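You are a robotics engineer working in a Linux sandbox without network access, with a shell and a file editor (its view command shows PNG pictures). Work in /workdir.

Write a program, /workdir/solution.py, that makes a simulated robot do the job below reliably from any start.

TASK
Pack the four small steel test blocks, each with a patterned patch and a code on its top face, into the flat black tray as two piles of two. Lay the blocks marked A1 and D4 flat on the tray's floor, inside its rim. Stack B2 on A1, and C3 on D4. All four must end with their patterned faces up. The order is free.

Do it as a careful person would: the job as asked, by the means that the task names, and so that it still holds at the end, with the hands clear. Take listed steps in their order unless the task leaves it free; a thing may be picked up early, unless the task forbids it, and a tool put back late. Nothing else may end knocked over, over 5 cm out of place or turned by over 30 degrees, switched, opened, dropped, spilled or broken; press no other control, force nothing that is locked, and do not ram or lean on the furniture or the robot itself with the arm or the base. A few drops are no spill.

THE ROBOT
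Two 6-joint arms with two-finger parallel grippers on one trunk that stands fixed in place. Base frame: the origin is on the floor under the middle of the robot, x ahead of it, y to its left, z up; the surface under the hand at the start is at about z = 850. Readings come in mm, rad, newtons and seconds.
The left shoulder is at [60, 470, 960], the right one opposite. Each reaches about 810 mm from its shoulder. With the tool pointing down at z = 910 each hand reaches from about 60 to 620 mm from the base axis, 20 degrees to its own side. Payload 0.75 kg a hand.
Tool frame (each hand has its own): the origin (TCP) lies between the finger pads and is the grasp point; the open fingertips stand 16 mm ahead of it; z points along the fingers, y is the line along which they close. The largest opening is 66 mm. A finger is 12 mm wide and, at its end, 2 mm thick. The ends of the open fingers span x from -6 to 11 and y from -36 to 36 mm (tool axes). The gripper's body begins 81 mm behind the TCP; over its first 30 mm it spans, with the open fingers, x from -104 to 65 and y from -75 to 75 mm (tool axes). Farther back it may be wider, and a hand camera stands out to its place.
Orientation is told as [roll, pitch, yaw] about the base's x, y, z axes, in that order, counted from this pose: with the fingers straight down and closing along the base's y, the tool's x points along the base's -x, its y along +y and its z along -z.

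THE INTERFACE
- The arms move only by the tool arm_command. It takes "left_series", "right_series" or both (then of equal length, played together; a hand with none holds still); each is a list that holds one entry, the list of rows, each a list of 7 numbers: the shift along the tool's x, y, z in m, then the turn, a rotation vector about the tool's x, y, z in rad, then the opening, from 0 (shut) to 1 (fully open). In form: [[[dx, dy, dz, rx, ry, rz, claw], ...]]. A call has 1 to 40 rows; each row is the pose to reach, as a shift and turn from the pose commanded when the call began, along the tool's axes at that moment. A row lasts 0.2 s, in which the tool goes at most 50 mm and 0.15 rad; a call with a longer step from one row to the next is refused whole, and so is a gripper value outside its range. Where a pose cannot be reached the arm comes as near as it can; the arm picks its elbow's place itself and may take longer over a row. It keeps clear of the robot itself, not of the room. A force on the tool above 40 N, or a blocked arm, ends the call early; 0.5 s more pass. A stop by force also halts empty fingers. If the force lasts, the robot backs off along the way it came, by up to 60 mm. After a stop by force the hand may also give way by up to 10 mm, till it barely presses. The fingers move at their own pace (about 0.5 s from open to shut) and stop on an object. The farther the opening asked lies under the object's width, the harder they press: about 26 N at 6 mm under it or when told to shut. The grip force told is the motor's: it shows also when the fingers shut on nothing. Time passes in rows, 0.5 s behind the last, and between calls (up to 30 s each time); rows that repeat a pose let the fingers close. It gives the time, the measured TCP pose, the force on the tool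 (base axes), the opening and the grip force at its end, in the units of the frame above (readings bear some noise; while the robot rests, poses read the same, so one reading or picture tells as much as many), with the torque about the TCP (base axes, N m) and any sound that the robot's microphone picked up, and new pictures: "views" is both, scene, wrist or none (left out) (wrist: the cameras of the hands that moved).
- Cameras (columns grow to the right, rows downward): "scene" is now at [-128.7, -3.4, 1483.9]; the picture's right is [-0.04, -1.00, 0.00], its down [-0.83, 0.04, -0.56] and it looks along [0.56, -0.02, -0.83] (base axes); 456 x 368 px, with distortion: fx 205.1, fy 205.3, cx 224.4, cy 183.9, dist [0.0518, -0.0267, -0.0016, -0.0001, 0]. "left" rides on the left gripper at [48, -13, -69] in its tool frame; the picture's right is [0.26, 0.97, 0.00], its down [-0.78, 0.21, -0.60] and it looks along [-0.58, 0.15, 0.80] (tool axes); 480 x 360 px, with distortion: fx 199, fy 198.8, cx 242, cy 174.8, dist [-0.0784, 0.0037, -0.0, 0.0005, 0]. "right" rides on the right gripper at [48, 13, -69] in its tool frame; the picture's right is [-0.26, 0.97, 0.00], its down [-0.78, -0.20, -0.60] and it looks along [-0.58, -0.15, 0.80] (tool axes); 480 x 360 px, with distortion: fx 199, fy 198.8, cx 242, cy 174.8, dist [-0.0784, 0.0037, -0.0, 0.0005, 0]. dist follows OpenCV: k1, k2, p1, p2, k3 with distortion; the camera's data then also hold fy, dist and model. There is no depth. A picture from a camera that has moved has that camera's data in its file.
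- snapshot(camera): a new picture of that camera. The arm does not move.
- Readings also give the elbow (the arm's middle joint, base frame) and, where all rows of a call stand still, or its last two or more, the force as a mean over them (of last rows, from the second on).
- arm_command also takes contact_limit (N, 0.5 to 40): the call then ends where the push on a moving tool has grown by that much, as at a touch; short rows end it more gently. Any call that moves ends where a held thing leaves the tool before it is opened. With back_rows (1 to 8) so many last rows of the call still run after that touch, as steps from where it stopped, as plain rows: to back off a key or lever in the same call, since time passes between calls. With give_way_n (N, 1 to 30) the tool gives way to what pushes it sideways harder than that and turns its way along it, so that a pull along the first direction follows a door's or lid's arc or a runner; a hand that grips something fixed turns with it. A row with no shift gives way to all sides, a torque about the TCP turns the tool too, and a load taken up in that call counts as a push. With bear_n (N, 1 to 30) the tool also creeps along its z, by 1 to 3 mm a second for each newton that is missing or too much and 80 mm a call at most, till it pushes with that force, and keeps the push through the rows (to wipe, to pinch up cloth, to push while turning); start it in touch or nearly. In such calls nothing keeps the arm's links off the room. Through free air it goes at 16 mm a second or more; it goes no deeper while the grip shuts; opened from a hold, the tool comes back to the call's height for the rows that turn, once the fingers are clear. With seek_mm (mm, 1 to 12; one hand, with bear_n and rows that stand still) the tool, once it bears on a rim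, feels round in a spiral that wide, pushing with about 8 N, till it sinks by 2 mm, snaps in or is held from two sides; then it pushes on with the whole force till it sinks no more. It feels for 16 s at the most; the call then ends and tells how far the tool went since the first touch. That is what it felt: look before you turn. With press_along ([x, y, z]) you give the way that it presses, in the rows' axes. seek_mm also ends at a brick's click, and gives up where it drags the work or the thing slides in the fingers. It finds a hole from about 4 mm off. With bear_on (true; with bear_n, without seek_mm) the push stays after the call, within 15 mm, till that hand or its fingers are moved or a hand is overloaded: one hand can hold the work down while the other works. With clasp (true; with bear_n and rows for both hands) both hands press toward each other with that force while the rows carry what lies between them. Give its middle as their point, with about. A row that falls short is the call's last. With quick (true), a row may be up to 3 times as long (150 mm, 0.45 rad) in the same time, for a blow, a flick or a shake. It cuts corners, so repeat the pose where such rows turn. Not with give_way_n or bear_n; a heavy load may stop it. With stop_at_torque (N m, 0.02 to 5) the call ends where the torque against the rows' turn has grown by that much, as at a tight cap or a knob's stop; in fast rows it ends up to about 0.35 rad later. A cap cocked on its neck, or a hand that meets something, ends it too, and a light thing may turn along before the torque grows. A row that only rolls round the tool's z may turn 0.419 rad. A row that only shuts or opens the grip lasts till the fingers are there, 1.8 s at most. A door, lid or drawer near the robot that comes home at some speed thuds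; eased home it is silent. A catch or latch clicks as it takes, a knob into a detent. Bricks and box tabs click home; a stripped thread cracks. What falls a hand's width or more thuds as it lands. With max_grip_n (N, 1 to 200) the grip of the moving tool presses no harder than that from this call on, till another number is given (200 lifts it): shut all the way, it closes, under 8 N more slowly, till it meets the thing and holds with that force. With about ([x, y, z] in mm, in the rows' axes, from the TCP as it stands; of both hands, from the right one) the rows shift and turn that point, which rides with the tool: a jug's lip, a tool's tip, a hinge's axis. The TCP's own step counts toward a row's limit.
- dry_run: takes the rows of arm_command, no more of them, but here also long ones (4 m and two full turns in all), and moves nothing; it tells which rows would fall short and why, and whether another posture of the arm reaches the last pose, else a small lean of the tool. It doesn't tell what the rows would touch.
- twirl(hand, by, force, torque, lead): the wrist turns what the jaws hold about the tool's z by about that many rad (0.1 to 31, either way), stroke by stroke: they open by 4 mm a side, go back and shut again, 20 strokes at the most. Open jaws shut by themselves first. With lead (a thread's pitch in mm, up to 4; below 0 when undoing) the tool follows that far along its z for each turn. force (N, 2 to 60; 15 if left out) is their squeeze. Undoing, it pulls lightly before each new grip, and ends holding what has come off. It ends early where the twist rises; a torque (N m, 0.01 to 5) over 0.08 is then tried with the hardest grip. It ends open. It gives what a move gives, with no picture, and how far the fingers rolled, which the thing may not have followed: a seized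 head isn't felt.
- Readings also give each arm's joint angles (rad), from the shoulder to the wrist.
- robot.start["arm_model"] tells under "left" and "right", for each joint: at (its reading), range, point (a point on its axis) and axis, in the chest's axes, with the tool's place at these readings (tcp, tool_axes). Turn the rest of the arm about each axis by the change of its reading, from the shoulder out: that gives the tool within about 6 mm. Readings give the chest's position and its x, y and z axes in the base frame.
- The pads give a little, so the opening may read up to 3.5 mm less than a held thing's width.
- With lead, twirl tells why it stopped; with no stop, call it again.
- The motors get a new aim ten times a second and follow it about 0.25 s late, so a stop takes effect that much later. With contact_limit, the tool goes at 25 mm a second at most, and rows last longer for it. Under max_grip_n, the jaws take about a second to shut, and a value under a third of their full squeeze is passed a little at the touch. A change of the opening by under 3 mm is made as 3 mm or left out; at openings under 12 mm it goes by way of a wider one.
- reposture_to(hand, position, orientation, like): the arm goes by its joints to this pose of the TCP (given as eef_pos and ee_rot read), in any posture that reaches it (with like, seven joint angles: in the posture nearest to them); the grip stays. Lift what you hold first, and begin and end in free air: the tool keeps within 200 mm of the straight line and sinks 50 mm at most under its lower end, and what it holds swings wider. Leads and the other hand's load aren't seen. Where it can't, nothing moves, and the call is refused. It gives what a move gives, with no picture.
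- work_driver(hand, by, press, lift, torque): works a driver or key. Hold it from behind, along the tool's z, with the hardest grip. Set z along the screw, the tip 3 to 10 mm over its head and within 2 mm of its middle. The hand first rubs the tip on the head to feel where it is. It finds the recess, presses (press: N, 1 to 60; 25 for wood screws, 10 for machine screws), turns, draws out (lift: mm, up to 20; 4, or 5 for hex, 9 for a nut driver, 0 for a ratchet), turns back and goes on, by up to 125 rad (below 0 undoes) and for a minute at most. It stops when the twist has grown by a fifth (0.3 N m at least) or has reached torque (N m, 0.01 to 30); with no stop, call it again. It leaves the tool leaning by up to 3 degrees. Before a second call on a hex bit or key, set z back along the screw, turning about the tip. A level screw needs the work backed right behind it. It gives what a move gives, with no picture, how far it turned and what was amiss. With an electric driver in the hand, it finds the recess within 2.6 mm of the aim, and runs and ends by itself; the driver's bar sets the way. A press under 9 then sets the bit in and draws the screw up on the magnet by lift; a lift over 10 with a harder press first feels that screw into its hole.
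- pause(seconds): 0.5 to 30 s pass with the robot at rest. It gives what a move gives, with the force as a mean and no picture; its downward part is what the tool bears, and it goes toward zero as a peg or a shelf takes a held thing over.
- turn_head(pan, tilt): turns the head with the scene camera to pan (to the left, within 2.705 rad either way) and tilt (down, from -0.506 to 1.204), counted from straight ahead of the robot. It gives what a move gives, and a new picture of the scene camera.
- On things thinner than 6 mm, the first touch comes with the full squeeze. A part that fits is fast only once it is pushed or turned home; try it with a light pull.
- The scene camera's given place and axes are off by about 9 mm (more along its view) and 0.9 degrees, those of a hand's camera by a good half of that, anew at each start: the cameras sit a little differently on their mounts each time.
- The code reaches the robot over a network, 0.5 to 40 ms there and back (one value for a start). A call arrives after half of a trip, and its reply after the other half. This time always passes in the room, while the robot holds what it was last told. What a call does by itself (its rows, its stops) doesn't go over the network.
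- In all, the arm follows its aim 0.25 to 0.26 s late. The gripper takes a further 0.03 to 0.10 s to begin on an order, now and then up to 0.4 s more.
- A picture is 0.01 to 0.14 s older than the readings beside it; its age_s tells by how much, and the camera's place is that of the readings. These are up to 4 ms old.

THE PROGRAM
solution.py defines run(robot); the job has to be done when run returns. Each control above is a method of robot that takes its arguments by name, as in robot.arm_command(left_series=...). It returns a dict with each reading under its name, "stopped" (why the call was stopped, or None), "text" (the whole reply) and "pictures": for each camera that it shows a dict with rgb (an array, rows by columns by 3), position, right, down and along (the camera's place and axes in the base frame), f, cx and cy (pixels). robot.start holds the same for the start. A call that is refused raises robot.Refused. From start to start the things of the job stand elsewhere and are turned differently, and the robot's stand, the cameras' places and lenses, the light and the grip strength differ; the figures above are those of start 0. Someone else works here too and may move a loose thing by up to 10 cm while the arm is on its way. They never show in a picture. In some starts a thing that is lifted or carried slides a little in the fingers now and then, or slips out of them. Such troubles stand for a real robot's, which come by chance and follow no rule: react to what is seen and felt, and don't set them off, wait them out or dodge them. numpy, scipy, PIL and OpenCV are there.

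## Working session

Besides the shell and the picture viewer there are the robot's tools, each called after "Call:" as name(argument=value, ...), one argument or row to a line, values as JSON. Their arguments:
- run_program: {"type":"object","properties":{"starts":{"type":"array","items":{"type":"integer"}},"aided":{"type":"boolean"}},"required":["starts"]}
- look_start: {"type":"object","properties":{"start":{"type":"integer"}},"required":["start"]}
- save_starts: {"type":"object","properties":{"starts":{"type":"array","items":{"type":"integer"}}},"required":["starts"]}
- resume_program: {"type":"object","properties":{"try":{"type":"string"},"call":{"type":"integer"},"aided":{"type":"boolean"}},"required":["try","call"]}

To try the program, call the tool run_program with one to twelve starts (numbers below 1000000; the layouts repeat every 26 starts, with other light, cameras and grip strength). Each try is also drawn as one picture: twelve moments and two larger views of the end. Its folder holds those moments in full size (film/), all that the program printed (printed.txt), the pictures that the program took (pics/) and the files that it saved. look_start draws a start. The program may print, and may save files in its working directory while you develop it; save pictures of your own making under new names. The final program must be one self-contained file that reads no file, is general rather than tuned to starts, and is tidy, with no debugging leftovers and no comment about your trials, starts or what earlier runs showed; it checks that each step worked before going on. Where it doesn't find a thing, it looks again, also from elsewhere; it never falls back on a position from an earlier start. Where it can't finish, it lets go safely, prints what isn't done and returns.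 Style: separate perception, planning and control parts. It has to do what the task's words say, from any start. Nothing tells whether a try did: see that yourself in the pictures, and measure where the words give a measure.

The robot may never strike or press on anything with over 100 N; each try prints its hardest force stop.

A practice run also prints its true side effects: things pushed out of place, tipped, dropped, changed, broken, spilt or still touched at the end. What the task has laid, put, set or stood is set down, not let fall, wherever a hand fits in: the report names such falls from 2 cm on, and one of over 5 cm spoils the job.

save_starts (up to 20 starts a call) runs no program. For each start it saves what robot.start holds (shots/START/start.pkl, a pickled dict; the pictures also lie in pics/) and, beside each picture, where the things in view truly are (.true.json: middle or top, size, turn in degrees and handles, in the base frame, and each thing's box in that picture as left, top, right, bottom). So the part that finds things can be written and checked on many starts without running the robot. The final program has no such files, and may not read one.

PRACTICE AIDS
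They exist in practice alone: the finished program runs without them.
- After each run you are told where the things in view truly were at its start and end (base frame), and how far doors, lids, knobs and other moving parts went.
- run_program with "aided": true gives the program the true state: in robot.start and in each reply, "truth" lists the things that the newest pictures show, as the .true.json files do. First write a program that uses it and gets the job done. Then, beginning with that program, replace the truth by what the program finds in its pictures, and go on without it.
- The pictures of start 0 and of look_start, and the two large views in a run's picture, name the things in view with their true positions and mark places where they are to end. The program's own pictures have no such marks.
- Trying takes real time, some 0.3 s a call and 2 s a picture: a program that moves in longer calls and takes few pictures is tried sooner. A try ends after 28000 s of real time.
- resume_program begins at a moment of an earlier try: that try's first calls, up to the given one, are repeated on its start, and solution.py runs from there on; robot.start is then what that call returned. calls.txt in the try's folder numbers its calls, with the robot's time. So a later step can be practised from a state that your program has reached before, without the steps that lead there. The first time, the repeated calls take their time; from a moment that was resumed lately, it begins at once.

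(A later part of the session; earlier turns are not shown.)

```bash
cd /workdir && cat src/00_head.py src/20_planning.py
```

```text
"""Packs four coded steel blocks into a tray: A1 and D4 on its floor, B2 on A1 and C3 on D4.

Lengths are in mm and angles in rad. After the geometry come three parts: perception (pictures to
poses), planning (poses to grips and places) and control (moves, checks and the job itself).
"""
from dataclasses import dataclass, field, replace
from itertools import product

import cv2
import numpy as np
from scipy import fft
from scipy.spatial.transform import Rotation

BASES = ("A1", "D4")
STACKED_ON = {"B2": "A1", "C3": "D4"}
CODES = (*BASES, *STACKED_ON)

TABLE_Z = 850.0
# A block's frame lies in the middle of its top face, with x toward the code.
BLOCK_HALF = np.array([35.0, 20.0])
THICKNESS = {"A1": 14.0, "B2": 16.0, "C3": 15.0, "D4": 17.0, None: 15.5}
PATCH_RISE = 1.5
PATCH_MIDDLE = -6.1
# The tray's frame lies on the table under its middle, with x along it.
TRAY_HALF = np.array([90.0, 50.0])
TRAY_INSIDE = np.array([85.0, 45.0])
TRAY_HEIGHT = 14.0
TRAY_FLOOR = 3.0
# The end of a finger, in the tool frame.
TIP_X = (-1.9, 8.6)
TIP_Z = 16.4
FULL_OPENING = 66.0


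# ---------------------------------------------------------------------------------- geometry

UP = np.array([0.0, 0.0, 1.0])
FINGERS_DOWN = np.diag([-1.0, 1.0, -1.0])


def unit(v):
    return v / np.linalg.norm(v, axis=-1, keepdims=True)


def turn(vector):
    """The rotation matrix of a rotation vector."""
    return cv2.Rodrigues(np.asarray(vector, float))[0]


def turn_vector(matrix):
    return Rotation.from_matrix(matrix).as_rotvec()


def turn_between(a, b):
    """The smallest rotation that takes the unit vector a to b."""
    axis = np.cross(a, b)
    size = np.linalg.norm(axis)
    return turn(axis / max(size, 1e-9) * np.arctan2(size, a @ b))


def wrap(angle, period=2 * np.pi):
    return (angle + period / 2) % period - period / 2


def heading(vector):
    return np.arctan2(vector[1], vector[0])


def apart(a, b):
    """The level distance between two points."""
    return float(np.hypot(a[0] - b[0], a[1] - b[1]))


@dataclass
class Pose:
    """A frame: the columns of R are its axes, p is its origin."""
    R: np.ndarray
    p: np.ndarray

    @staticmethod
    def flat(x=0.0, y=0.0, z=0.0, yaw=0.0):
        return Pose(turn(UP * yaw), np.array([x, y, z], float))

    def __matmul__(self, other):
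        return Pose(self.R @ other.R, self.R @ other.p + self.p)

    def __call__(self, points):
        return np.asarray(points, float) @ self.R.T + self.p

    def inv(self):
        return Pose(self.R.T, -self.R.T @ self.p)

    def shifted(self, shift):
        return Pose(self.R, self.p + shift)

    def nudged(self, step):
        """Shifted by step[:3] and turned about its origin by step[3:], both along the parent's axes."""
        return Pose(turn(step[3:]) @ self.R, self.p + step[:3])

    def step_to(self, other):
        return np.r_[other.p - self.p, turn_vector(other.R @ self.R.T)]

    def levelled(self):
        return Pose.flat(*self.p, self.yaw)

    @property
    def yaw(self):
        return heading(self.R[:, 0])

    @property
    def tilt(self):
        return np.arccos(np.clip(abs(self.R[2, 2]), 0, 1))


def facing_like(model, pose):
    """The pose, or the pose turned half round: whichever is nearer to the model."""
    return pose if pose.R[:, 0] @ model.R[:, 0] > 0 else pose @ Pose.flat(yaw=np.pi)


def laid_flat(pose):
    return Pose.flat(*pose.p[:2], TABLE_Z, pose.yaw)


def face_height(code):
    """From a block's underside to the face that bears its code."""
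    return THICKNESS[code] - PATCH_RISE


def block_corners(code):
    return np.array(list(product((-35.0, 35.0), (-20.0, 20.0), (-face_height(code), 0.0))))



# ---------------------------------------------------------------------------------- planning

SHOULDERS = {"left": np.array([60.0, 470.0, 960.0]), "right": np.array([60.0, -470.0, 960.0])}
UPPER_ARM, FOREARM, HAND_LENGTH = 305.8, 300.0, 200.0
TOOL_IN_WRIST = turn([0, np.pi / 2, 0])
# From shoulder to wrist. In a straighter arm the joints' friction reads as a force near the stop limit.
LONGEST_SPAN = 576.0
# How far out the weight of the arm and a block may act for the shoulder to raise them.
LONGEST_LEVER = 572.0

GRIP_LEANS = np.radians(np.arange(0, 46, 5))
DRAG_LEANS = np.radians(np.arange(20, 56, 5))
DRAG_SKEWS = np.radians([0, 10, -10, 20, -20])
PILE_TOP = TABLE_Z + 35.0
TIP_CLEARANCE = 4.0
OPENINGS = (FULL_OPENING, 56.0, 50.0)
CARRY_CLEARANCE = 17.0
LOWEST_CARRY = 32.0
DETOUR_COST = 1.0
FAILURE_COST = 0.6
HOOK_OPENING = 22.0
# Where a block can lie in the tray, with a cost: across it by choice, else along it.
SLOTS = [(Pose.flat(end * x, 0, TRAY_FLOOR, yaw + half), cost) for end, half in product((1, -1), (0, np.pi))
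         for x, yaw, cost in ((40.0, np.pi / 2, 0.0), (42.0, 0.0, 2.0))]
# The part of the table that is searched, and the parts to which a block may be slid or carried for a new grip.
WORK_AREA = np.array([[240.0, -540.0], [800.0, 340.0]])
SEARCH_SPOTS = [np.array([x, y, TABLE_Z]) for x, y in product((350, 480, 600, 700), (-360, -130, 100, 300))]
SLIDE_AREA = np.array([[300.0, -480.0], [760.0, 280.0]])
REGRIP_SPOTS = list(product(range(315, 500, 35), range(-420, 260, 35)))


def tool_axes(yaw, lean=0.0):
    """Fingers down, then leaning away from the camera."""
    return turn(UP * yaw) @ turn([0, -lean, 0]) @ FINGERS_DOWN


def forearm_axes(azimuth, dip):
    return turn(UP * azimuth) @ turn([0, dip, 0])


class Arm:
    """An arm's kinematics. A `reading` is a pose as the motors tell it, a `tool` one as it truly is."""

    def __init__(self, side):
        self.side = side
        self.shoulder = SHOULDERS[side]
        self.tilt_error = np.eye(3)
        self.height_error = 0.0
        self.longest_lever = LONGEST_LEVER

    def bearing(self, point):
        return heading(point - self.shoulder)

    def tilt_at(self, point):
        facing = turn(UP * self.bearing(point))
        return facing @ self.tilt_error @ facing.T

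    def as_true(self, reading):
        return Pose(self.tilt_at(reading.p) @ reading.R, reading.p + UP * self.height_error)

    def as_read(self, tool):
        return Pose(self.tilt_at(tool.p).T @ tool.R, tool.p - UP * self.height_error)

    def wrist(self, reading):
        return reading.p - HAND_LENGTH * reading.R[:, 2] - self.shoulder

    def span(self, reading):
        return np.linalg.norm(self.wrist(reading))

    def lever(self, tool):
        return apart(tool.p - HAND_LENGTH * 2 / 3 * tool.R[:, 2], self.shoulder)

    def joints(self, reading):
        """Azimuth, dip of the upper arm, bend of the elbow and roll, pitch and spin of the wrist."""
        wrist = self.wrist(reading)
        span = np.clip(np.linalg.norm(wrist), 50.0, UPPER_ARM + FOREARM - 1)
        bend = np.arccos((span ** 2 - UPPER_ARM ** 2 - FOREARM ** 2) / (2 * UPPER_ARM * FOREARM))
        dip = (-np.arctan2(wrist[2], np.hypot(*wrist[:2]))
               - np.arctan2(FOREARM * np.sin(bend), UPPER_ARM + FOREARM * np.cos(bend)))
        m = forearm_axes(heading(wrist), dip + bend).T @ reading.R @ TOOL_IN_WRIST.T
        return np.array([heading(wrist), dip, bend, np.arctan2(m[1, 0], -m[2, 0]),
                         np.arccos(np.clip(m[0, 0], -1, 1)), np.arctan2(m[0, 1], m[0, 2])])

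    def reading_at(self, joints):
        azimuth, dip, bend, roll, pitch, spin = joints
        forearm = forearm_axes(azimuth, dip + bend)
        axes = forearm @ turn([roll, 0, 0]) @ turn([0, pitch, 0]) @ turn([spin, 0, 0]) @ TOOL_IN_WRIST
        wrist = self.shoulder + UPPER_ARM * forearm_axes(azimuth, dip)[:, 0] + FOREARM * forearm[:, 0]
        return Pose(axes, wrist + HAND_LENGTH * axes[:, 2])

    def effort(self, tool, slack=0.0):
        """Small for a pose that the arm takes with ease, infinite for one beyond its limits."""
        reading = self.as_read(tool)
        span = self.span(reading)
        if not 190 < span < LONGEST_SPAN + slack:
            return np.inf
        azimuth, _, _, roll, pitch, spin = self.joints(reading)
        loads = np.abs([max(0, span - 480) / 100, azimuth / 1.7, roll / 1.3, (pitch - 1.2) / 0.92, spin / 2.8])
        return 0.3 * (loads ** 2).sum() if loads[1:].max() < 1 + slack / 150 else np.inf

    def backed(self, tool, distance):
        """The tool drawn back along its fingers and still pointing at the same place, leaning as the arm needs it."""
        axis = unit(np.cross(tool.p - self.shoulder, UP))
        for lean in sorted(np.arange(-0.6, 1.0, 0.01), key=abs):
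            axes = turn(axis * lean) @ tool.R
            pose = Pose(axes, tool.p - distance * axes[:, 2])
            if self.span(self.as_read(pose)) < LONGEST_SPAN and self.joints(self.as_read(pose))[4] > 0.35:
                break
        return pose

    def hover(self, tool, distance):
        """Before a pose on the table; the more the tool leans, the higher, so that its camera looks down enough."""
        return self.backed(tool.shifted(UP * 80 * max(0.0, tool.tilt - 0.4)), distance)

    def vantage(self, spot, distance):
        """A pose from which the hand's camera shows a spot."""
        return self.backed(Pose(tool_axes(self.bearing(spot)), spot), distance)

    def parking(self):
        return Pose(FINGERS_DOWN, self.shoulder + [240, 0, 100])

    def path(self, start, end, step=30.0):
        """Readings on a straight way, bent in where it leaves the reach; the wrist turns as its joint allows."""
        def split(reading):
            lean, joints = turn_between(-UP, reading.R[:, 2]), self.joints(reading)
            near = joints[0] - joints[5]
            yaw = near + wrap(heading(lean.T @ -reading.R[:, 0]) - near)
            return np.r_[reading.p, yaw, turn(-UP * yaw) @ turn_vector(lean)]

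        def joined(parts):
            reading = Pose(turn(UP * parts[3]) @ turn(parts[4:]) @ FINGERS_DOWN, parts[:3])
            return reading.shifted(-max(0, self.span(reading) - longest) * unit(self.wrist(reading) * [1, 1, 0]))

        longest = max(LONGEST_SPAN, self.span(start), self.span(end))
        a, b = split(start), split(end)
        count = int(max(np.linalg.norm(b[:3] - a[:3]) / step, np.linalg.norm(b[3:] - a[3:]) / 0.11)) + 1
        return [joined(a + (b - a) * k / count) for k in range(1, count + 1)]


@dataclass
class Box:
    """An upright box that stands in the way."""
    pose: Pose
    half: np.ndarray
    top: float

    @staticmethod
    def of_block(code, pose):
        return Box(pose.levelled(), BLOCK_HALF, pose(block_corners(code))[:, 2].max() + PATCH_RISE)

    @staticmethod
    def of_tray(pose):
        return Box(pose, TRAY_HALF, TABLE_Z + TRAY_HEIGHT)

    def gaps(self, points):
        """How far these points lie beside the box."""
        beyond = np.abs((np.atleast_2d(points) - self.pose.p) @ self.pose.R[:, :2]) - self.half
        return np.linalg.norm(np.maximum(beyond, 0), axis=1)


def tray_walls(pose):
    middle, half = (TRAY_HALF + TRAY_INSIDE) / 2, (TRAY_HALF - TRAY_INSIDE) / 2
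    return [Box(pose @ Pose.flat(*(end * middle * across)), np.where(across, half, TRAY_HALF), TABLE_Z + TRAY_HEIGHT)
            for end, across in product((1, -1), np.eye(2))]


FOOTPRINT = np.array(list(product(np.linspace(-35, 35, 8), np.linspace(-20, 20, 5), [0.0])))


def hand_points(opening):
    """Points on the fingers, on the body and on the camera, in the tool frame."""
    points = [(x, y, -81) for x in (-104, -50, 0, 65) for y in np.linspace(-75, 75, 7)]
    points += [(x, y, -62) for x in (40, 56) for y in (-22, 0, 22)]
    for back, side in product((0, 4, 8, 13, 20, 28, 38), (1, -1)):
        xs = np.linspace(TIP_X[0] - 0.35 * back, TIP_X[1] + 0.2 * back, 3)
        points += [(x, side * (opening / 2 + y), TIP_Z - back) for x in xs for y in (0, 2 + 0.43 * back)]
    return np.array(points, float)


HAND_POINTS = {opening: hand_points(opening) for opening in (*OPENINGS, HOOK_OPENING)}


def has_room(tool, opening, boxes, room):
    points = tool(HAND_POINTS[opening])
    return points[:, 2].min() > TABLE_Z - 1 and all(
        (box.gaps(points)[points[:, 2] < box.top + 1] > room).all() for box in boxes)


def widest_opening(tool, boxes):
    """How far the fingers can be open at this pose with room to spare; 0 if they do not fit in."""
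    return next((opening for opening, room in zip(OPENINGS, (7.0, 4.0, 2.0)) if has_room(tool, opening, boxes, room)), 0.0)


def carry_heights(points, boxes):
    """The heights of a block's underside along a way: low, and rising in time over what lies near it."""
    needs = [box.top + CARRY_CLEARANCE - 0.6 * np.maximum(box.gaps(points) - 55, 0) for box in boxes]
    return np.maximum(np.max(needs, axis=0), TABLE_Z + LOWEST_CARRY)


def within(area, point):
    return (area[0] < point[:2]).all() and (point[:2] < area[1]).all()


def on_table(code, x, y, yaw):
    return Pose.flat(x, y, TABLE_Z + face_height(code), yaw)


@dataclass
class Scene:
    """The arms, and what is known of the table. A lead is a spot worth a look, with the distance to look from."""
    arms: list
    tray: Pose = None
    tray_found: bool = False
    blocks: dict = field(default_factory=dict)
    packed: set = field(default_factory=set)
    leads: list = field(default_factory=list)
    last_seen: dict = field(default_factory=dict)
    failures: list = field(default_factory=list)

    def missing(self):
        return [code for code in CODES if code not in self.blocks] + ["the tray"] * (not self.tray_found)

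    def undone(self):
        return [code for code in CODES if code not in self.packed]

    def in_tray(self, pose, margin=0.0):
        return self.tray is not None and Box.of_tray(self.tray).gaps(pose(FOOTPRINT)).min() <= margin

    def move_tray(self, pose):
        """What is packed goes with the tray."""
        if self.tray is not None:
            pose = facing_like(self.tray, pose)
            for code in self.packed:
                self.blocks[code] = pose @ self.tray.inv() @ self.blocks[code]
        self.tray, self.tray_found = pose, True

    def lose_tray(self):
        self.tray_found = False
        self.last_seen["the tray"] = self.tray.p

    def forget(self, code):
        self.packed.discard(code)
        if code in self.blocks:
            self.last_seen[code] = self.blocks.pop(code).p

    def drop_leads(self, spot):
        self.leads = [lead for lead in self.leads if apart(lead[0], spot) > 28]

    def note(self, code, pose, exact):
        """Enters a block; only an exact sighting, one from near and with the tray, tells whether it is packed."""
        self.drop_leads(pose.p)
        if code is None:
            self.leads.append((pose.p, 90.0))
        elif code not in self.packed or np.linalg.norm(self.blocks[code].p - pose.p) > (9 if exact else 35):
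            for other in [other for other, known in self.blocks.items() if other not in self.packed
                          and apart(known.p, pose.p) < 28 and abs(known.p[2] - pose.p[2]) < 7]:
                self.forget(other)
            self.blocks[code] = pose
            self.packed.discard(code)
            if exact and self.lies_packed(code, pose):
                self.packed.add(code)

    def failure_cost(self, arm, tool):
        """Grows with each time that this arm has failed at about this pose."""
        steps = [tool.step_to(pose) for other, pose in self.failures if other is arm]
        return FAILURE_COST * sum(np.linalg.norm(step[:3]) < 25 and np.linalg.norm(step[3:]) < 0.13 for step in steps)

    def lies_on_table(self, code, pose):
        """False for a block that leans, or that the tray or another block may bear."""
        boxes = [box for box in self.block_boxes([code]) if apart(box.pose.p, pose.p) > 28 or pose.p[2] > box.top + 8]
        return pose.tilt < 0.13 and not self.in_tray(pose) and all(box.gaps(pose(FOOTPRINT)).min() > 0 for box in boxes)

    def block_boxes(self, but=()):
        return [Box.of_block(code, pose) for code, pose in self.blocks.items() if code not in but]

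    def boxes(self, but=(), piled=False):
        """What stands in the way: now or, if `piled`, once the tray is full."""
        return self.block_boxes(but) + ([Box(self.tray, TRAY_HALF, PILE_TOP)] if piled else tray_walls(self.tray))

    def is_free(self, code, place, margin):
        """Whether a block can stand at this place on the table, that far from anything else."""
        boxes = self.block_boxes([code]) + [Box.of_tray(self.tray)]
        return all(box.gaps(place(FOOTPRINT)).min() > margin for box in boxes)

    def goals(self, code):
        """The poses in which a block counts as packed, each with a cost."""
        rise = Pose.flat(z=face_height(code))
        if code in BASES:
            return [(self.tray @ slot @ rise, cost) for slot, cost in SLOTS]
        if STACKED_ON[code] not in self.packed:
            return []
        base = self.blocks[STACKED_ON[code]].levelled()
        return [(base @ Pose.flat(z=PATCH_RISE, yaw=yaw) @ rise, 0.0) for yaw in (0, np.pi)]

    def free_goals(self, code):
        boxes = self.block_boxes([code, STACKED_ON.get(code)])
        return [(goal, cost) for goal, cost in self.goals(code)
                if all(box.gaps(goal(FOOTPRINT)).min() > 4 for box in boxes)]

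    def lies_packed(self, code, pose):
        """Whether a block at this pose lies flat at one of its goals, within the rim."""
        most_shift, most_turn = (13.0, 0.3) if code in BASES else (8.0, 0.15)
        inside = (np.abs((self.tray.inv() @ pose)(FOOTPRINT)[:, :2]) < TRAY_INSIDE + (1 if code in BASES else 9)).all()
        return inside and pose.tilt < 0.09 and any(
            apart(goal.p, pose.p) < most_shift and abs(wrap(goal.yaw - pose.yaw)) < most_turn
            and abs(goal.p[2] - pose.p[2]) < 5.5 for goal, _ in self.goals(code))


@dataclass
class Grip:
    """An arm and the pose of a block in its tool frame. A grip that does not lift drags the block over the table."""
    arm: Arm
    held: Pose
    cost: float
    lifts: bool = True

    def tool(self, block):
        return block @ self.held.inv()

    def effort(self, block, slack=0.0):
        """For the block at this pose and, if it is to be lifted, at the height at which it is carried."""
        if not self.lifts:
            return self.arm.effort(self.tool(block), slack)
        tool = self.tool(block.shifted(UP * max(20.0, TABLE_Z + LOWEST_CARRY + 22 - block.p[2])))
        return self.arm.effort(tool, slack) if self.arm.lever(tool) < self.arm.longest_lever + slack else np.inf


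def grips(scene, code, lifts=True):
    """All grips across a block's width, with the pads at its middle and the tips just above its underside."""
    leans, skews = (GRIP_LEANS, [0.0]) if lifts else (DRAG_LEANS, DRAG_SKEWS)
    for arm, yaw, lean, skew in product(scene.arms, (0, np.pi), leans, skews):
        axes = tool_axes(yaw, lean)
        pad, tip = axes @ [np.mean(TIP_X), 0, TIP_Z - 5], axes @ [TIP_X[1], 0, TIP_Z]
        tool = Pose.flat(yaw=skew) @ Pose(axes, np.array([-pad[0], 0, TIP_CLEARANCE - face_height(code) - tip[2]]))
        yield Grip(arm, tool.inv(), 1.5 * lean ** 2 + 0.3 * lean + 1.5 * abs(skew), lifts)


def grips_at(scene, code, pose, choices, piled=False, slack=0.0):
    """Those of these grips that can take a block at this pose, with their whole cost."""
    boxes = scene.boxes([code], piled)
    costed = ((grip, grip.cost + grip.effort(pose, slack)) for grip in choices)
    return [replace(grip, cost=cost + scene.failure_cost(grip.arm, grip.tool(pose))) for grip, cost in costed
            if cost < np.inf and widest_opening(grip.tool(pose), boxes) >= (OPENINGS[-1] if grip.lifts else FULL_OPENING)]


def lifting_cost(scene, code, pose, choices):
    """The cost of the easiest grip that surely lifts a block at this pose, even beside a full tray."""
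    return min((grip.cost for grip in grips_at(scene, code, pose, choices, True, -12.0)), default=np.inf)


@dataclass
class Move:
    """One grip on a block and one place: its goal or, if not final, a spot for a new grip."""
    code: str
    grip: Grip
    place: Pose
    final: bool
    cost: float


def cheapest(plans):
    return min((plan for plan in plans if plan and plan.cost < np.inf), key=lambda plan: plan.cost, default=None)


def final_move(scene, code, grip):
    boxes = scene.boxes([code, STACKED_ON.get(code)])
    moves = (Move(code, grip, goal, True, grip.cost + cost + grip.effort(goal) + scene.failure_cost(grip.arm, grip.tool(goal)))
             for goal, cost in scene.free_goals(code))
    return cheapest(move for move in moves if move.cost < np.inf and widest_opening(grip.tool(move.place), boxes))


def plan_move(scene, code, origin, choices, aside=False):
    """The best move of a block with one of these grips: to its goal, or to where another grip gets it there.

    A block that is only to be put aside goes to a free spot, whether or not its goal can be reached from there.
    """
    best = cheapest(final_move(scene, code, grip) for grip in choices if not aside)
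    least = min((grip.cost for grip in choices), default=np.inf)
    if not choices or (best and best.cost < least + DETOUR_COST):
        return best
    onward = [move for move in (final_move(scene, code, grip) for grip in grips(scene, code)) if move]
    for (x, y), yaw in product(REGRIP_SPOTS, np.radians(range(0, 360, 30))):
        place = on_table(code, x, y, yaw)
        cost = DETOUR_COST + (apart(origin.p, place.p) + apart(place.p, scene.tray.p)) / 1500
        if (best and least + cost > best.cost) or not scene.is_free(code, place, 32):
            continue
        cost += min([move.cost + move.grip.effort(place, -12) for move in onward] + [5.0 if aside else np.inf])
        if least + cost < (best.cost if best else np.inf):
            first = cheapest(grips_at(scene, code, place, choices, True, -12.0))
            best = cheapest([best, first and Move(code, first, place, False, first.cost + cost)])
    return best


def viewing_shifts(scene, code, grip, place):
    """Where to hold a block, from its goal, so that it hides neither the tray's wall nor what it is to lie on."""
    tool = grip.tool(place)
    camera_side = tool.R[:, 1] * (1 if grip.arm.side == "right" else -1)
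    if code in BASES:
        ahead = unit(tool.R[:, 0] * [1, 1, 0]) * (10 + 20 * tool.tilt)
        shifts = [ahead + 8 * camera_side, ahead - 30 * camera_side, ahead + 35 * camera_side]
    else:
        shifts = [camera_side * -45, camera_side * 56]
    return sorted(shifts, key=lambda shift: min(9.0, grip.effort(place.shifted(shift), 5)) + np.linalg.norm(shift) / 40
                  + carry_heights(place.p + shift, scene.boxes())[0] / 100)


def search_order(near):
    """The spots of the search, those of one hand after those of the other, beginning near the given ones."""
    start = near[0] if near else np.array([480.0, -130.0, TABLE_Z])
    return sorted(SEARCH_SPOTS, key=lambda spot: (spot[1] * start[1] < 0, apart(spot, start)))


def drag_way(start, end):
    """The poses of a block that slides straight from one pose to another, turning evenly."""
    step = start.step_to(end)
    count = int(max(np.linalg.norm(step[:3]) / 15, abs(step[5]) / 0.2)) + 1
    return [start.nudged(step * k / count) for k in range(1, count + 1)]


def slides_freely(scene, code, origin, poses):
    """Whether a block passes these poses without coming close to anything, or closer than it is."""
    boxes = [box for box in scene.boxes([code]) if box.top > origin.p[2] - face_height(code) + 3]
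    return all(within(SLIDE_AREA, pose.p) for pose in poses) and all(
        min(box.gaps(pose(FOOTPRINT)).min() for pose in poses) > min(14.0, box.gaps(origin(FOOTPRINT)).min()) - 0.5
        for box in boxes)


def plan_drag(scene, code):
    """The easiest drag of a block to where it can be lifted. It goes no farther out, as other things stand there."""
    origin, lifting = scene.blocks[code], list(grips(scene, code))
    choices = sorted(grips_at(scene, code, origin, grips(scene, code, False)), key=lambda grip: grip.cost)
    if not choices or not scene.lies_on_table(code, origin):
        return None
    ends = []
    for way, length, twist in product(np.radians(range(90, 271, 15)), range(30, 181, 30), np.radians(range(-45, 46, 15))):
        place = Pose.flat(*(origin.p + length * turn(UP * way)[:, 0]), origin.yaw + twist)
        if scene.is_free(code, place, 16) and slides_freely(scene, code, origin, drag_way(origin, place)):
            ends.append((lifting_cost(scene, code, place, lifting) + length / 400 + abs(twist) / 5, place))
    boxes, best = scene.boxes([code]), None
    for (cost, place), grip in product(sorted(ends, key=lambda end: end[0]), choices):
        if cost + grip.cost < (best.cost if best else np.inf) and all(
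                grip.effort(pose) < np.inf and has_room(grip.tool(pose), FULL_OPENING, boxes, 6.0)
                for pose in reversed(drag_way(origin, place))):
            best = Move(code, grip, place, False, cost + grip.cost)
    return best


@dataclass
class Hook:
    """Two fingertips reach behind a block and draw it over the table, against the heading `way`."""
    code: str
    arm: Arm
    way: float
    length: float = 0.0
    cost: float = 0.0

    @property
    def ahead(self):
        return turn(UP * self.way)[:, 0]

    def far_side(self, block):
        """How far beyond the block's middle both tips are clear of it."""
        ahead, across = (vector @ block.R[:, :2] for vector in (self.ahead, np.cross(UP, self.ahead)))
        starts = np.outer((1, -1), across) * (HOOK_OPENING / 2 + 2)
        return ((BLOCK_HALF - np.sign(ahead) * starts) / (np.abs(ahead) + 1e-6)).min(1).max() + 9.0

    def tool(self, block, drawn=None):
        """The tips at the block's middle or, if `drawn` is given, that far along their way; as upright as is easy."""
        beyond = 0.0 if drawn is None else self.far_side(block) - drawn
        tip = block.p + UP * (TIP_CLEARANCE - face_height(self.code)) + self.ahead * beyond
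        for lean in np.radians(np.arange(10, 55.1, 1.5)):
            axes = tool_axes(self.way, lean)
            tool = Pose(axes, tip - axes @ [TIP_X[1], 0, TIP_Z])
            if self.arm.span(self.arm.as_read(tool)) < LONGEST_SPAN - 14:
                break
        return tool

    def effort(self, block, slack=0.0):
        return self.arm.effort(self.tool(block, 0.0), slack)

    def outcomes(self, block, length):
        """The block may keep its heading, or turn the side that the tips meet square to their way."""
        off = wrap(self.way - block.yaw, np.pi)
        twist = off if abs(off) < np.arctan2(*BLOCK_HALF[::-1]) else off - np.sign(off) * np.pi / 2
        return [Pose.flat(*(block.p - length * self.ahead), block.yaw + share * np.clip(twist, -length / 120, length / 120))
                for share in (0, 1)]


def plan_hook(scene, code, partial=False):
    """The easiest draw after which a block can be lifted; if `partial`, any that brings it nearer will do."""
    pose, lifting, hooks = scene.blocks[code], list(grips(scene, code)), []
    boxes = scene.boxes([code])
    for arm, swerve in product(scene.arms, np.radians(range(-180, 180, 15))):
        hook = Hook(code, arm, arm.bearing(pose.p) + swerve)
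        cost = 0.5 + hook.effort(pose) + hook.tool(pose).tilt + abs(swerve) / 4 + scene.failure_cost(arm, hook.tool(pose))
        for length in range(0, 181, 15):
            tool, ends = hook.tool(pose, length), hook.outcomes(pose, length)
            if (cost + arm.effort(tool) == np.inf or not has_room(tool, HOOK_OPENING, boxes, 4.0)
                    or not slides_freely(scene, code, pose, ends)):
                break
            if length > 0:
                after = [lifting_cost(scene, code, end, lifting) for end in ends]
                after = np.minimum(after, 4.0 - length / 100 * np.cos(swerve) if partial else np.inf)
                hooks.append(replace(hook, length=length, cost=cost + length / 400 + after.mean()))
    return cheapest(hooks)


def plan_step(scene):
    """Blocks that a full tray would put out of reach come first; then the easiest move, the lower blocks first."""
    def move(code, aside):
        pose = scene.blocks[code]
        return plan_move(scene, code, pose, grips_at(scene, code, pose, grips(scene, code)), aside)

    undone = scene.undone()
    due = [code for code in undone if code in BASES] or undone
    stray = [code for code in undone if scene.in_tray(scene.blocks[code])]
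    hard = [code for code in undone if code not in stray
            and not grips_at(scene, code, scene.blocks[code], grips(scene, code), piled=True)]
    return (cheapest(move(code, code not in due) or cheapest([plan_drag(scene, code), plan_hook(scene, code)]) for code in hard)
            or cheapest(move(code, False) for code in due) or cheapest(move(code, True) for code in stray)
            or cheapest(plan_hook(scene, code, partial=True) for code in due))
```

```bash
cd /workdir && cat src/30_control.py
```

```text
# ----------------------------------------------------------------------------------- control

SAFE_HEIGHT = TABLE_Z + 85.0
HELD_WIDTH = (35.0, 44.0)
SKEWED_WIDTH = 60.0
# From farther away a block's height and tilt are not seen well.
NEAR = 250.0
AT_SPOT = 55.0
MOST_STEPS = 30


class Trouble(Exception):
    """A step did not work; the job goes on after a new look."""


class Unfinished(Exception):
    """The job cannot be finished."""


class Hand(Arm):
    """Moves one arm against the friction of its joints, and looks through its camera.

    `goal` is the reading that the last move was to end at, `aim` the pose that the motors were given for it.
    """

    def __init__(self, robot, side):
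        super().__init__(side)
        self.robot = robot
        self.opening = FULL_OPENING
        self.loaded = False
        self.parked = False
        self.trim = np.zeros((2, 6))
        self.read(robot.start)
        self.aim, self.goal = self.resting_aim(0.6), self.reading
        self.mount = self.reading.inv() @ camera_pose(robot.start["pictures"][side])
        self.calibrated = False

    def read(self, reply):
        axes = Rotation.from_euler("xyz", reply[f"{self.side}_ee_rot"]).as_matrix() @ FINGERS_DOWN
        self.reading = Pose(axes, np.array(reply[f"{self.side}_eef_pos"], float))
        self.width = reply[f"{self.side}_width"]

    @property
    def pose(self):
        return self.as_true(self.reading)

    def view(self, picture):
        if not self.calibrated and self.width > FULL_OPENING - 2:
            mount = calibrate_mount(picture, self.mount, self.width)
            self.mount, self.calibrated = mount or self.mount, mount is not None
        view = View(picture, self.pose @ self.mount)
        view.cover_fingers(self.pose, self.width)
        return view

    def look(self):
        return self.view(self.send([self.aim], views="wrist")["pictures"][self.side])

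    def level_on(self, seen, height):
        """Corrects the hand's pose by a thing that truly lies level at this height; gives that correction."""
        tilt, before = turn_between(seen.R[:, 2], UP), self.pose
        facing = turn(UP * self.bearing(before.p))
        self.tilt_error = facing.T @ tilt @ facing @ self.tilt_error
        self.height_error += height - (before.p + tilt @ (seen.p - before.p))[2]
        return self.pose @ before.inv()

    def friction(self, reading):
        """How far each joint's aim must lead its angle to turn it backward (first row) and forward."""
        reach, lever = apart(self.wrist(reading), (0, 0)), apart(reading.p, self.shoulder)
        band = np.array([[-3, -4 - 0.062 * reach, -14, -4, -7, -6], [3, 12 - 0.012 * reach, 7, 4, 5, 6]])
        sag = self.loaded * np.array([[0, 0.024, 0.012, 0, 0, 0], [0, 0.018, 0.008, 0, 0, 0]]) * lever
        return (band - sag) / 1000 + self.trim

    def resting_aim(self, share=1.0):
        return self.reading_at(self.joints(self.reading) + share * self.friction(self.reading).mean(0))

    def send(self, aims, **options):
        steps = []
        for start, end in zip([self.aim] + aims, aims):
            step = start.step_to(end)
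            count = int(max(np.linalg.norm(step[:3]) / 45, np.linalg.norm(step[3:]) / 0.12)) + 1
            steps += [start.nudged(step * k / count) for k in range(1, count + 1)]
        self.parked = False
        for first in range(0, len(steps), 18):
            part = steps[first:first + 18]
            rows = [np.r_[local.p / 1000, turn_vector(local.R), self.opening / FULL_OPENING].tolist()
                    for local in (self.aim.inv() @ aim for aim in part)]
            reply = self.robot.arm_command(**{f"{self.side}_series": [rows]}, **options)
            self.read(reply)
            self.aim, self.goal = (self.reading, self.reading) if reply["stopped"] else (part[-1], self.goal)
            if self.loaded and self.width < HELD_WIDTH[0]:
                self.loaded = False
                raise Trouble(f"a block slipped from the {self.side} hand")
            if reply["stopped"]:
                raise Trouble(reply["stopped"])
        return reply

    def move(self, *tools, step=30.0, onward=False):
        """Goes straight through poses, with aims that lead the joints by their friction, and learns that friction.

        A move `onward` starts from the last goal and corrects nothing, so that it is smooth and keeps a push up.
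        """
        ends = [self.goal if onward else self.reading] + [self.as_read(tool) for tool in tools]
        joints = self.joints(ends[0])
        lead, band = self.joints(self.aim) - joints, self.friction(ends[0])
        beyond = np.array([np.minimum(lead - band[0], 0), np.maximum(lead - band[1], 0)])
        aims, run = [], np.zeros(6)
        for reading in (reading for start, end in zip(ends, ends[1:]) for reading in self.path(start, end, step)):
            change = self.joints(reading) - joints
            run = change + run * (run * change > 0)
            lead = np.clip(lead + 12 * change, *(self.friction(reading) + beyond))
            parts = 1 + int(abs(change[2]) / 0.09) * (self.span(reading) > LONGEST_SPAN - 45)
            aims += [self.reading_at(joints + change * k / parts + lead) for k in range(1, parts + 1)]
            joints = joints + change
        self.goal = ends[-1]
        self.send(aims)
        if not onward:
            error = self.joints(self.aim) - self.joints(self.reading) - self.friction(self.reading)
            self.trim += 0.4 * np.clip(error, -0.015, 0.015) * np.array([run < -0.02, run > 0.02])

    def reach(self, tool, tolerance):
        """Moves till the readings tell that the tool is there."""
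        for _ in range(3):
            self.move(tool, step=20.0)
            error = self.pose.step_to(tool)
            if np.linalg.norm(error[:3]) < tolerance and np.linalg.norm(error[3:]) < 0.03:
                break

    def touch_down(self, deepest):
        """Sinks in small steps till the tool follows no more; False if it gets that deep freely."""
        heights = [self.pose.p[2]]
        while heights[-1] > deepest:
            self.move(self.as_true(self.goal).shifted(-2.5 * UP), onward=True)
            heights.append(self.pose.p[2])
            if len(heights) > 2 and heights[-3] - heights[-1] < 1.8 and self.reading.p[2] > self.goal.p[2] + 3:
                return True
        return False

    def set_opening(self, opening):
        self.opening = opening
        self.send([self.aim])

    def let_go(self, opening):
        """Stops pressing, then opens."""
        self.goal = self.reading
        self.send([self.resting_aim()])
        self.loaded = False
        self.set_opening(opening)

    def withdraw(self):
        """Takes the empty hand up to where it can travel."""
        if self.pose.p[2] < SAFE_HEIGHT - 10:
            if self.opening == 0 and self.width > HELD_WIDTH[0]:
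                self.let_go(min(FULL_OPENING, self.width + 10))
            self.move(self.backed(self.pose, 35.0), step=15.0)
            self.opening = FULL_OPENING
            self.move(self.backed(self.pose, max(0.0, SAFE_HEIGHT - self.pose.p[2]) / -self.pose.R[2, 2]))
        self.opening = FULL_OPENING

    def park(self):
        if not self.parked:
            self.withdraw()
            self.move(self.parking(), step=40.0)
            self.parked = True


class Job:
    """Finds the things, takes the blocks to their goals one by one and checks each step by sight."""

    def __init__(self, robot):
        self.robot = robot
        self.hands = [Hand(robot, side) for side in SHOULDERS]
        self.scene = Scene(self.hands)

    def make_way(self, hand):
        for other in self.hands:
            if other is not hand:
                other.park()
        hand.withdraw()

    def nearer_hand(self, spot):
        return min(self.hands, key=lambda hand: apart(hand.shoulder, spot))

    def sight_tray(self, view, spot):
        """The tray in a view of this spot, or None. At a new place it must show whole, else it is a mere lead."""
        scene = self.scene
        distance = apart(scene.tray.p, spot) if scene.tray_found else 0.0
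        if distance > 170:
            return None
        for code in scene.packed:
            view.cover_block(code, scene.blocks[code])
        fit = (scene.tray and refit_tray(view, scene.tray)) or (distance < 110 and find_tray(view, spot, 300))
        if not fit or not within(WORK_AREA, fit.pose.p):
            return None
        if shows_whole_tray(fit) or (scene.tray and apart(scene.tray.p, fit.pose.p) < 120):
            return fit
        scene.leads.append((laid_flat(fit.pose).p - [30, 0, 0], 200.0))
        return None

    def sight_blocks(self, view, spot, tilted):
        """The blocks round a spot. One whose code is not legible counts as a known one only if it lies just so."""
        scene = self.scene
        borne = [STACKED_ON[code] for code in STACKED_ON if code in scene.packed]
        fits = [fit for fit in find_blocks(view, spot, tilted) if fit and within(WORK_AREA, fit.pose.p)
                and (fit.code or all(apart(fit.pose.p, pose.p) > 36 for pose in scene.blocks.values()))]
        for code, pose in scene.blocks.items():
            fit = code not in borne and apart(pose.p, spot) < AT_SPOT and refit_block(view, code, pose)
            if fit and (fit.code or fit.distance < NEAR):
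                fits.append(replace(fit, code=code))
        fits = distinct(fits)
        for fit in fits:
            view.cover_block(fit.code, fit.pose)
        return fits

    def observe(self, hand, spot, view=None, tilted=False):
        """Enters what a hand's camera shows round a spot; gives the codes of the blocks that it shows."""
        scene, view = self.scene, view or hand.look()
        fits, tray = self.sight_blocks(view, spot, tilted), self.sight_tray(view, spot)
        if tray:
            scene.move_tray(laid_flat(tray.pose))
        resting = [scene.lies_on_table(fit.code, fit.pose) for fit in fits]
        level = [(fit.pose, TABLE_Z + face_height(fit.code)) for fit, rests in zip(fits, resting)
                 if rests and fit.code and fit.distance < NEAR]
        level += [(tray.pose, TABLE_Z)] if tray else []
        fix = hand.level_on(*min(level, key=lambda thing: apart(thing[0].p, spot))) if level else Pose.flat()
        eye = fix(view.pose.p)
        if tray:
            scene.move_tray(brought_to(TABLE_Z, fix @ tray.pose, eye))
        for fit, rests in zip(fits, resting):
            pose = fix @ fit.pose
            if rests:
                pose = brought_to(TABLE_Z + face_height(fit.code), pose, eye)
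            elif tray:
                pose = scene.tray @ facing_like(scene.tray, tray.pose).inv() @ fit.pose
            scene.note(fit.code, pose, bool(tray) and fit.distance < NEAR and apart(pose.p, spot) < AT_SPOT)
        if scene.tray_found and not tray and apart(scene.tray.p, spot) < 60:
            scene.lose_tray()
        return {fit.code for fit in fits}

    def look_at(self, spot, distance, tilted=False):
        hand = self.nearer_hand(spot)
        self.make_way(hand)
        hand.move(hand.vantage(spot, distance), step=40.0)
        return self.observe(hand, spot, tilted=tilted)

    def search(self):
        """Looks where missing things were last seen, then all over the table, till all are found."""
        scene = self.scene
        spots = [scene.last_seen[name] + shift for name in scene.missing() if name in scene.last_seen
                 for shift in ([0, 0, 0], [-70, 0, 0], [70, 0, 0])]
        spots = [(spot, 150.0) for spot in spots] + [(spot, 190.0) for spot in search_order(spots)]
        spots += [(spot + [-55, -100, 0], 140.0) for spot in search_order([])]
        for spot, distance in spots:
            tilted = any(code in scene.last_seen for code in scene.missing())
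            for lead in list(scene.leads):
                if scene.missing() and any(lead is other for other in scene.leads):
                    self.look_at(*lead, tilted)
                    scene.drop_leads(lead[0])
            if scene.missing():
                self.look_at(spot, distance, tilted)
        scene.leads = []
        if scene.missing():
            raise Unfinished("not found: " + ", ".join(scene.missing()))

    def close_in(self, code, plan):
        """Brings the open hand to just above its pose on a block, correcting by sight; gives the block's pose."""
        scene, hand, planned = self.scene, plan.arm, self.scene.blocks[code]
        self.make_way(hand)
        for distance in (90.0, 30.0, 30.0, 30.0):
            block = scene.blocks[code]
            hand.move(hand.hover(plan.tool(block), distance), step=40.0 if distance > 30 else 20.0)
            if code not in self.observe(hand, block.p, tilted=block.tilt > 0.06):
                scene.forget(code)
                raise Trouble(f"{code} is not where it was seen")
            block = scene.blocks[code]
            change = planned.step_to(block)
            if (code in scene.packed or np.linalg.norm(change[:3]) > 28 or np.linalg.norm(change[3:]) > 0.3
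                    or plan.effort(block, 6) == np.inf):
                raise Trouble(f"{code} lies otherwise than planned for")
            error = hand.pose.step_to(hand.hover(plan.tool(block), 30.0))
            if np.linalg.norm(error[:3]) < 9 and np.linalg.norm(error[3:]) < 0.1:
                return block
        raise Trouble(f"the hand does not come to rest over {code}")

    def take(self, code, grip):
        """Grips a block; gives the pose at which it lies."""
        scene, hand, block = self.scene, grip.arm, self.close_in(code, grip)
        tool = grip.tool(block)
        opening = widest_opening(tool, scene.boxes([code]))
        if not opening:
            raise Trouble(f"the fingers have no room beside {code}")
        if opening < FULL_OPENING:
            hand.set_opening(opening)
        hand.reach(tool.shifted(UP * 10), 3.0)
        hand.reach(tool, 2.0)
        scene.forget(code)
        hand.set_opening(0.0)
        if not HELD_WIDTH[0] < hand.width < (HELD_WIDTH[1] if grip.lifts else SKEWED_WIDTH):
            raise Trouble(f"the grip on {code} failed")
        hand.loaded = grip.lifts
        return block

    def lift(self, code, hand, tool):
        """Raises the held block; if the arm is too weak for that out here, it is left lying."""
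        start = hand.pose
        for _ in range(2):
            hand.move(tool, step=15.0)
            if hand.pose.p[2] > tool.p[2] - 9:
                return
        hand.longest_lever = min(hand.longest_lever, hand.lever(tool)) - 15
        hand.move(start, step=10.0)
        hand.touch_down(TABLE_Z)
        hand.let_go(OPENINGS[1])
        raise Trouble(f"the {hand.side} arm cannot lift {code} here")

    def carry(self, code, grip, place):
        """Takes the held block to above a place, clear of all that lies on the way."""
        hand = grip.arm
        readings = hand.path(hand.reading, hand.as_read(grip.tool(place)), 26.0)
        way = [hand.as_true(reading) @ grip.held for reading in [hand.reading] + readings]
        heights = carry_heights(np.array([block.p for block in way]), self.scene.boxes()) + face_height(code)
        tools = [grip.tool(Pose.flat(*block.p[:2], height, block.yaw)) for block, height in zip(way, heights)]
        if way[0].p[2] < heights[0] - 8:
            self.lift(code, hand, tools[0])
        hand.move(*tools[1:])

    def look_past_load(self, code, grip):
        """A view with the held block masked; the grip is corrected by where that block is seen."""
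        hand = grip.arm
        view = hand.look()
        grip.held = fit_held_block(view, code, hand.pose, grip.held) or grip.held
        view.cover_block(code, hand.pose @ grip.held)
        return view

    def sight_goal(self, code, grip, view):
        """Places the tray and its contents anew, by the lower block if there is one; False if they do not show."""
        scene, hand, base = self.scene, grip.arm, STACKED_ON.get(code)
        under = base and refit_block(view, base, scene.blocks[base])
        tray = self.sight_tray(view, hand.pose.p)
        if under:
            known = scene.blocks[base].levelled()
            fix = hand.level_on(under.pose, known.p[2])
            seen = (fix @ under.pose).levelled()
            scene.move_tray(seen @ known.inv() @ scene.tray)
            if tray and apart(scene.tray.p, fix(tray.pose.p)) > 9:
                scene.move_tray(laid_flat(fix @ tray.pose))
                scene.note(base, seen, True)
        elif tray:
            scene.move_tray(laid_flat(hand.level_on(tray.pose, TABLE_Z) @ tray.pose))
        return bool(under if base else tray)

    def line_up(self, code, grip, place):
        """Carries a block to beside its goal, from where the camera sees that; gives the goal as it is seen."""
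        scene, hand, misses = self.scene, grip.arm, 0
        for _ in range(5):
            shifts = [shift for shift in viewing_shifts(scene, code, grip, place) if grip.effort(place.shifted(shift), 6) < np.inf]
            shift = shifts[misses % len(shifts)] if shifts else 0.0
            self.carry(code, grip, place.shifted(shift))
            sighted = self.sight_goal(code, grip, self.look_past_load(code, grip))
            goals = [goal for goal, _ in scene.free_goals(code)]
            place = min(goals, key=lambda goal: np.linalg.norm(goal.step_to(place) * [1, 1, 1, 200, 200, 200]), default=None)
            if place is None or grip.effort(place, 6) == np.inf:
                raise Trouble(f"the goal of {code} is not free or beyond reach")
            if sighted and apart((hand.pose @ grip.held).p, place.p + shift) < 14:
                return place
            misses += not sighted
        scene.lose_tray()
        scene.forget(STACKED_ON.get(code))
        raise Trouble(f"the goal of {code} does not show")

    def set_down(self, code, grip, place, doubt):
        """Lowers the held block till it is borne and lets go; `doubt` is how far the height may be off."""
        hand, tool = grip.arm, grip.tool(place)
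        hand.reach(tool.shifted(UP * (doubt + 15)), 3.0)
        hand.move(tool.shifted(UP * doubt), step=10.0)
        if not hand.touch_down(tool.p[2] - doubt - 3) or hand.pose.p[2] > tool.p[2] + doubt:
            raise Trouble(f"{code} was not borne at the expected height")
        self.scene.blocks[code] = place
        hand.let_go(min(60.0, widest_opening(tool, self.scene.boxes([code, STACKED_ON.get(code)])) or OPENINGS[-1]))

    def deliver(self, move):
        """Puts the held block at its place or, where that fails again and again, aside."""
        scene, code, grip, hand = self.scene, move.code, replace(move.grip), move.grip.arm
        for attempt in range(6):
            try:
                if move.final:
                    return self.set_down(code, grip, self.line_up(code, grip, move.place), 5.0)
                self.carry(code, grip, move.place)
                self.look_past_load(code, grip)
                return self.set_down(code, grip, move.place, 12.0)
            except Trouble as trouble:
                scene.last_seen[code] = laid_flat(hand.pose).p
                if not hand.loaded:
                    raise
                print(trouble)
            scene.failures.append((hand, grip.tool(move.place)))
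            move = plan_move(scene, code, hand.pose, [grip], aside=attempt > 1 or not scene.tray_found) or plan_move(
                scene, code, hand.pose, [grip], aside=True) or move
        raise Unfinished(f"no place found for {code}")

    def check_place(self, hand, code):
        """Draws the hand back and looks how the block has come to lie."""
        spot, tool = self.scene.blocks[code].p, hand.pose
        hand.move(hand.backed(tool, 35.0), step=15.0)
        hand.opening = FULL_OPENING
        hand.move(hand.backed(tool, 110.0))
        if code not in self.observe(hand, spot):
            self.scene.forget(code)

    def drag(self, move, origin):
        hand = move.grip.arm
        self.scene.last_seen[move.code] = move.place.p
        hand.move(*(move.grip.tool(pose) for pose in drag_way(origin, move.place)), step=15.0)
        hand.let_go(FULL_OPENING)

    def hook(self, hook):
        scene, code, hand = self.scene, hook.code, hook.arm
        block = self.close_in(code, hook)
        tools = [hook.tool(block, drawn) for drawn in np.arange(0, hook.length + 1, 7.5)]
        hand.set_opening(HOOK_OPENING)
        hand.reach(tools[0].shifted(UP * (THICKNESS[code] + 8)), 3.0)
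        scene.forget(code)
        scene.last_seen[code] = block.p - hook.ahead * hook.length
        hand.move(tools[0].shifted(UP * 10), step=10.0)
        hand.move(*tools, step=12.0, onward=True)
        hand.move(tools[-1].shifted(UP * 27 + hook.ahead * 6), step=10.0, onward=True)

    def advance(self):
        """Makes one step; a way of taking a block that fails is avoided from then on."""
        scene, plan = self.scene, plan_step(self.scene)
        if plan is None:
            raise Unfinished("no way found to take the next block")
        means = plan if isinstance(plan, Hook) else plan.grip
        tool = means.tool(scene.blocks[plan.code])
        try:
            if means is plan:
                return self.hook(plan)
            origin = self.take(plan.code, means)
            if not means.lifts:
                return self.drag(plan, origin)
        except Trouble:
            scene.failures.append((means.arm, tool))
            raise
        self.deliver(plan)
        return self.check_place(means.arm, plan.code)

    def confirm(self):
        """A last look at both piles."""
        scene = self.scene
        seen = self.look_at(scene.tray.p + UP * 30, 110.0)
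        for code in STACKED_ON:
            if code not in seen and code not in self.look_at(scene.blocks[code].p, 90.0):
                scene.forget(code)
        return not scene.undone() and scene.tray_found

    def pack(self):
        for hand in self.hands:
            self.observe(hand, hand.pose.p + [100, 0, 0], hand.view(self.robot.start["pictures"][hand.side]))
        for _ in range(MOST_STEPS):
            try:
                self.search()
                if self.scene.undone():
                    self.advance()
                elif self.confirm():
                    return
            except Trouble as trouble:
                print(trouble)
        raise Unfinished("too many steps failed")

    def clear_hands(self):
        """Sets down what is still held, and parks the hands."""
        for hand, _ in product(self.hands, range(3)):
            try:
                if hand.loaded:
                    hand.touch_down(TABLE_Z)
                    hand.let_go(OPENINGS[1])
                hand.park()
            except Trouble as trouble:
                print(trouble)


def run(robot):
    job = Job(robot)
    try:
        job.pack()
        print("Done: B2 lies on A1 and C3 on D4, in the tray.")
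    except (Unfinished, robot.Refused) as reason:
        print(f"Not done: {', '.join(job.scene.undone())} not seen packed ({reason}).")
    finally:
        job.clear_hands()
```

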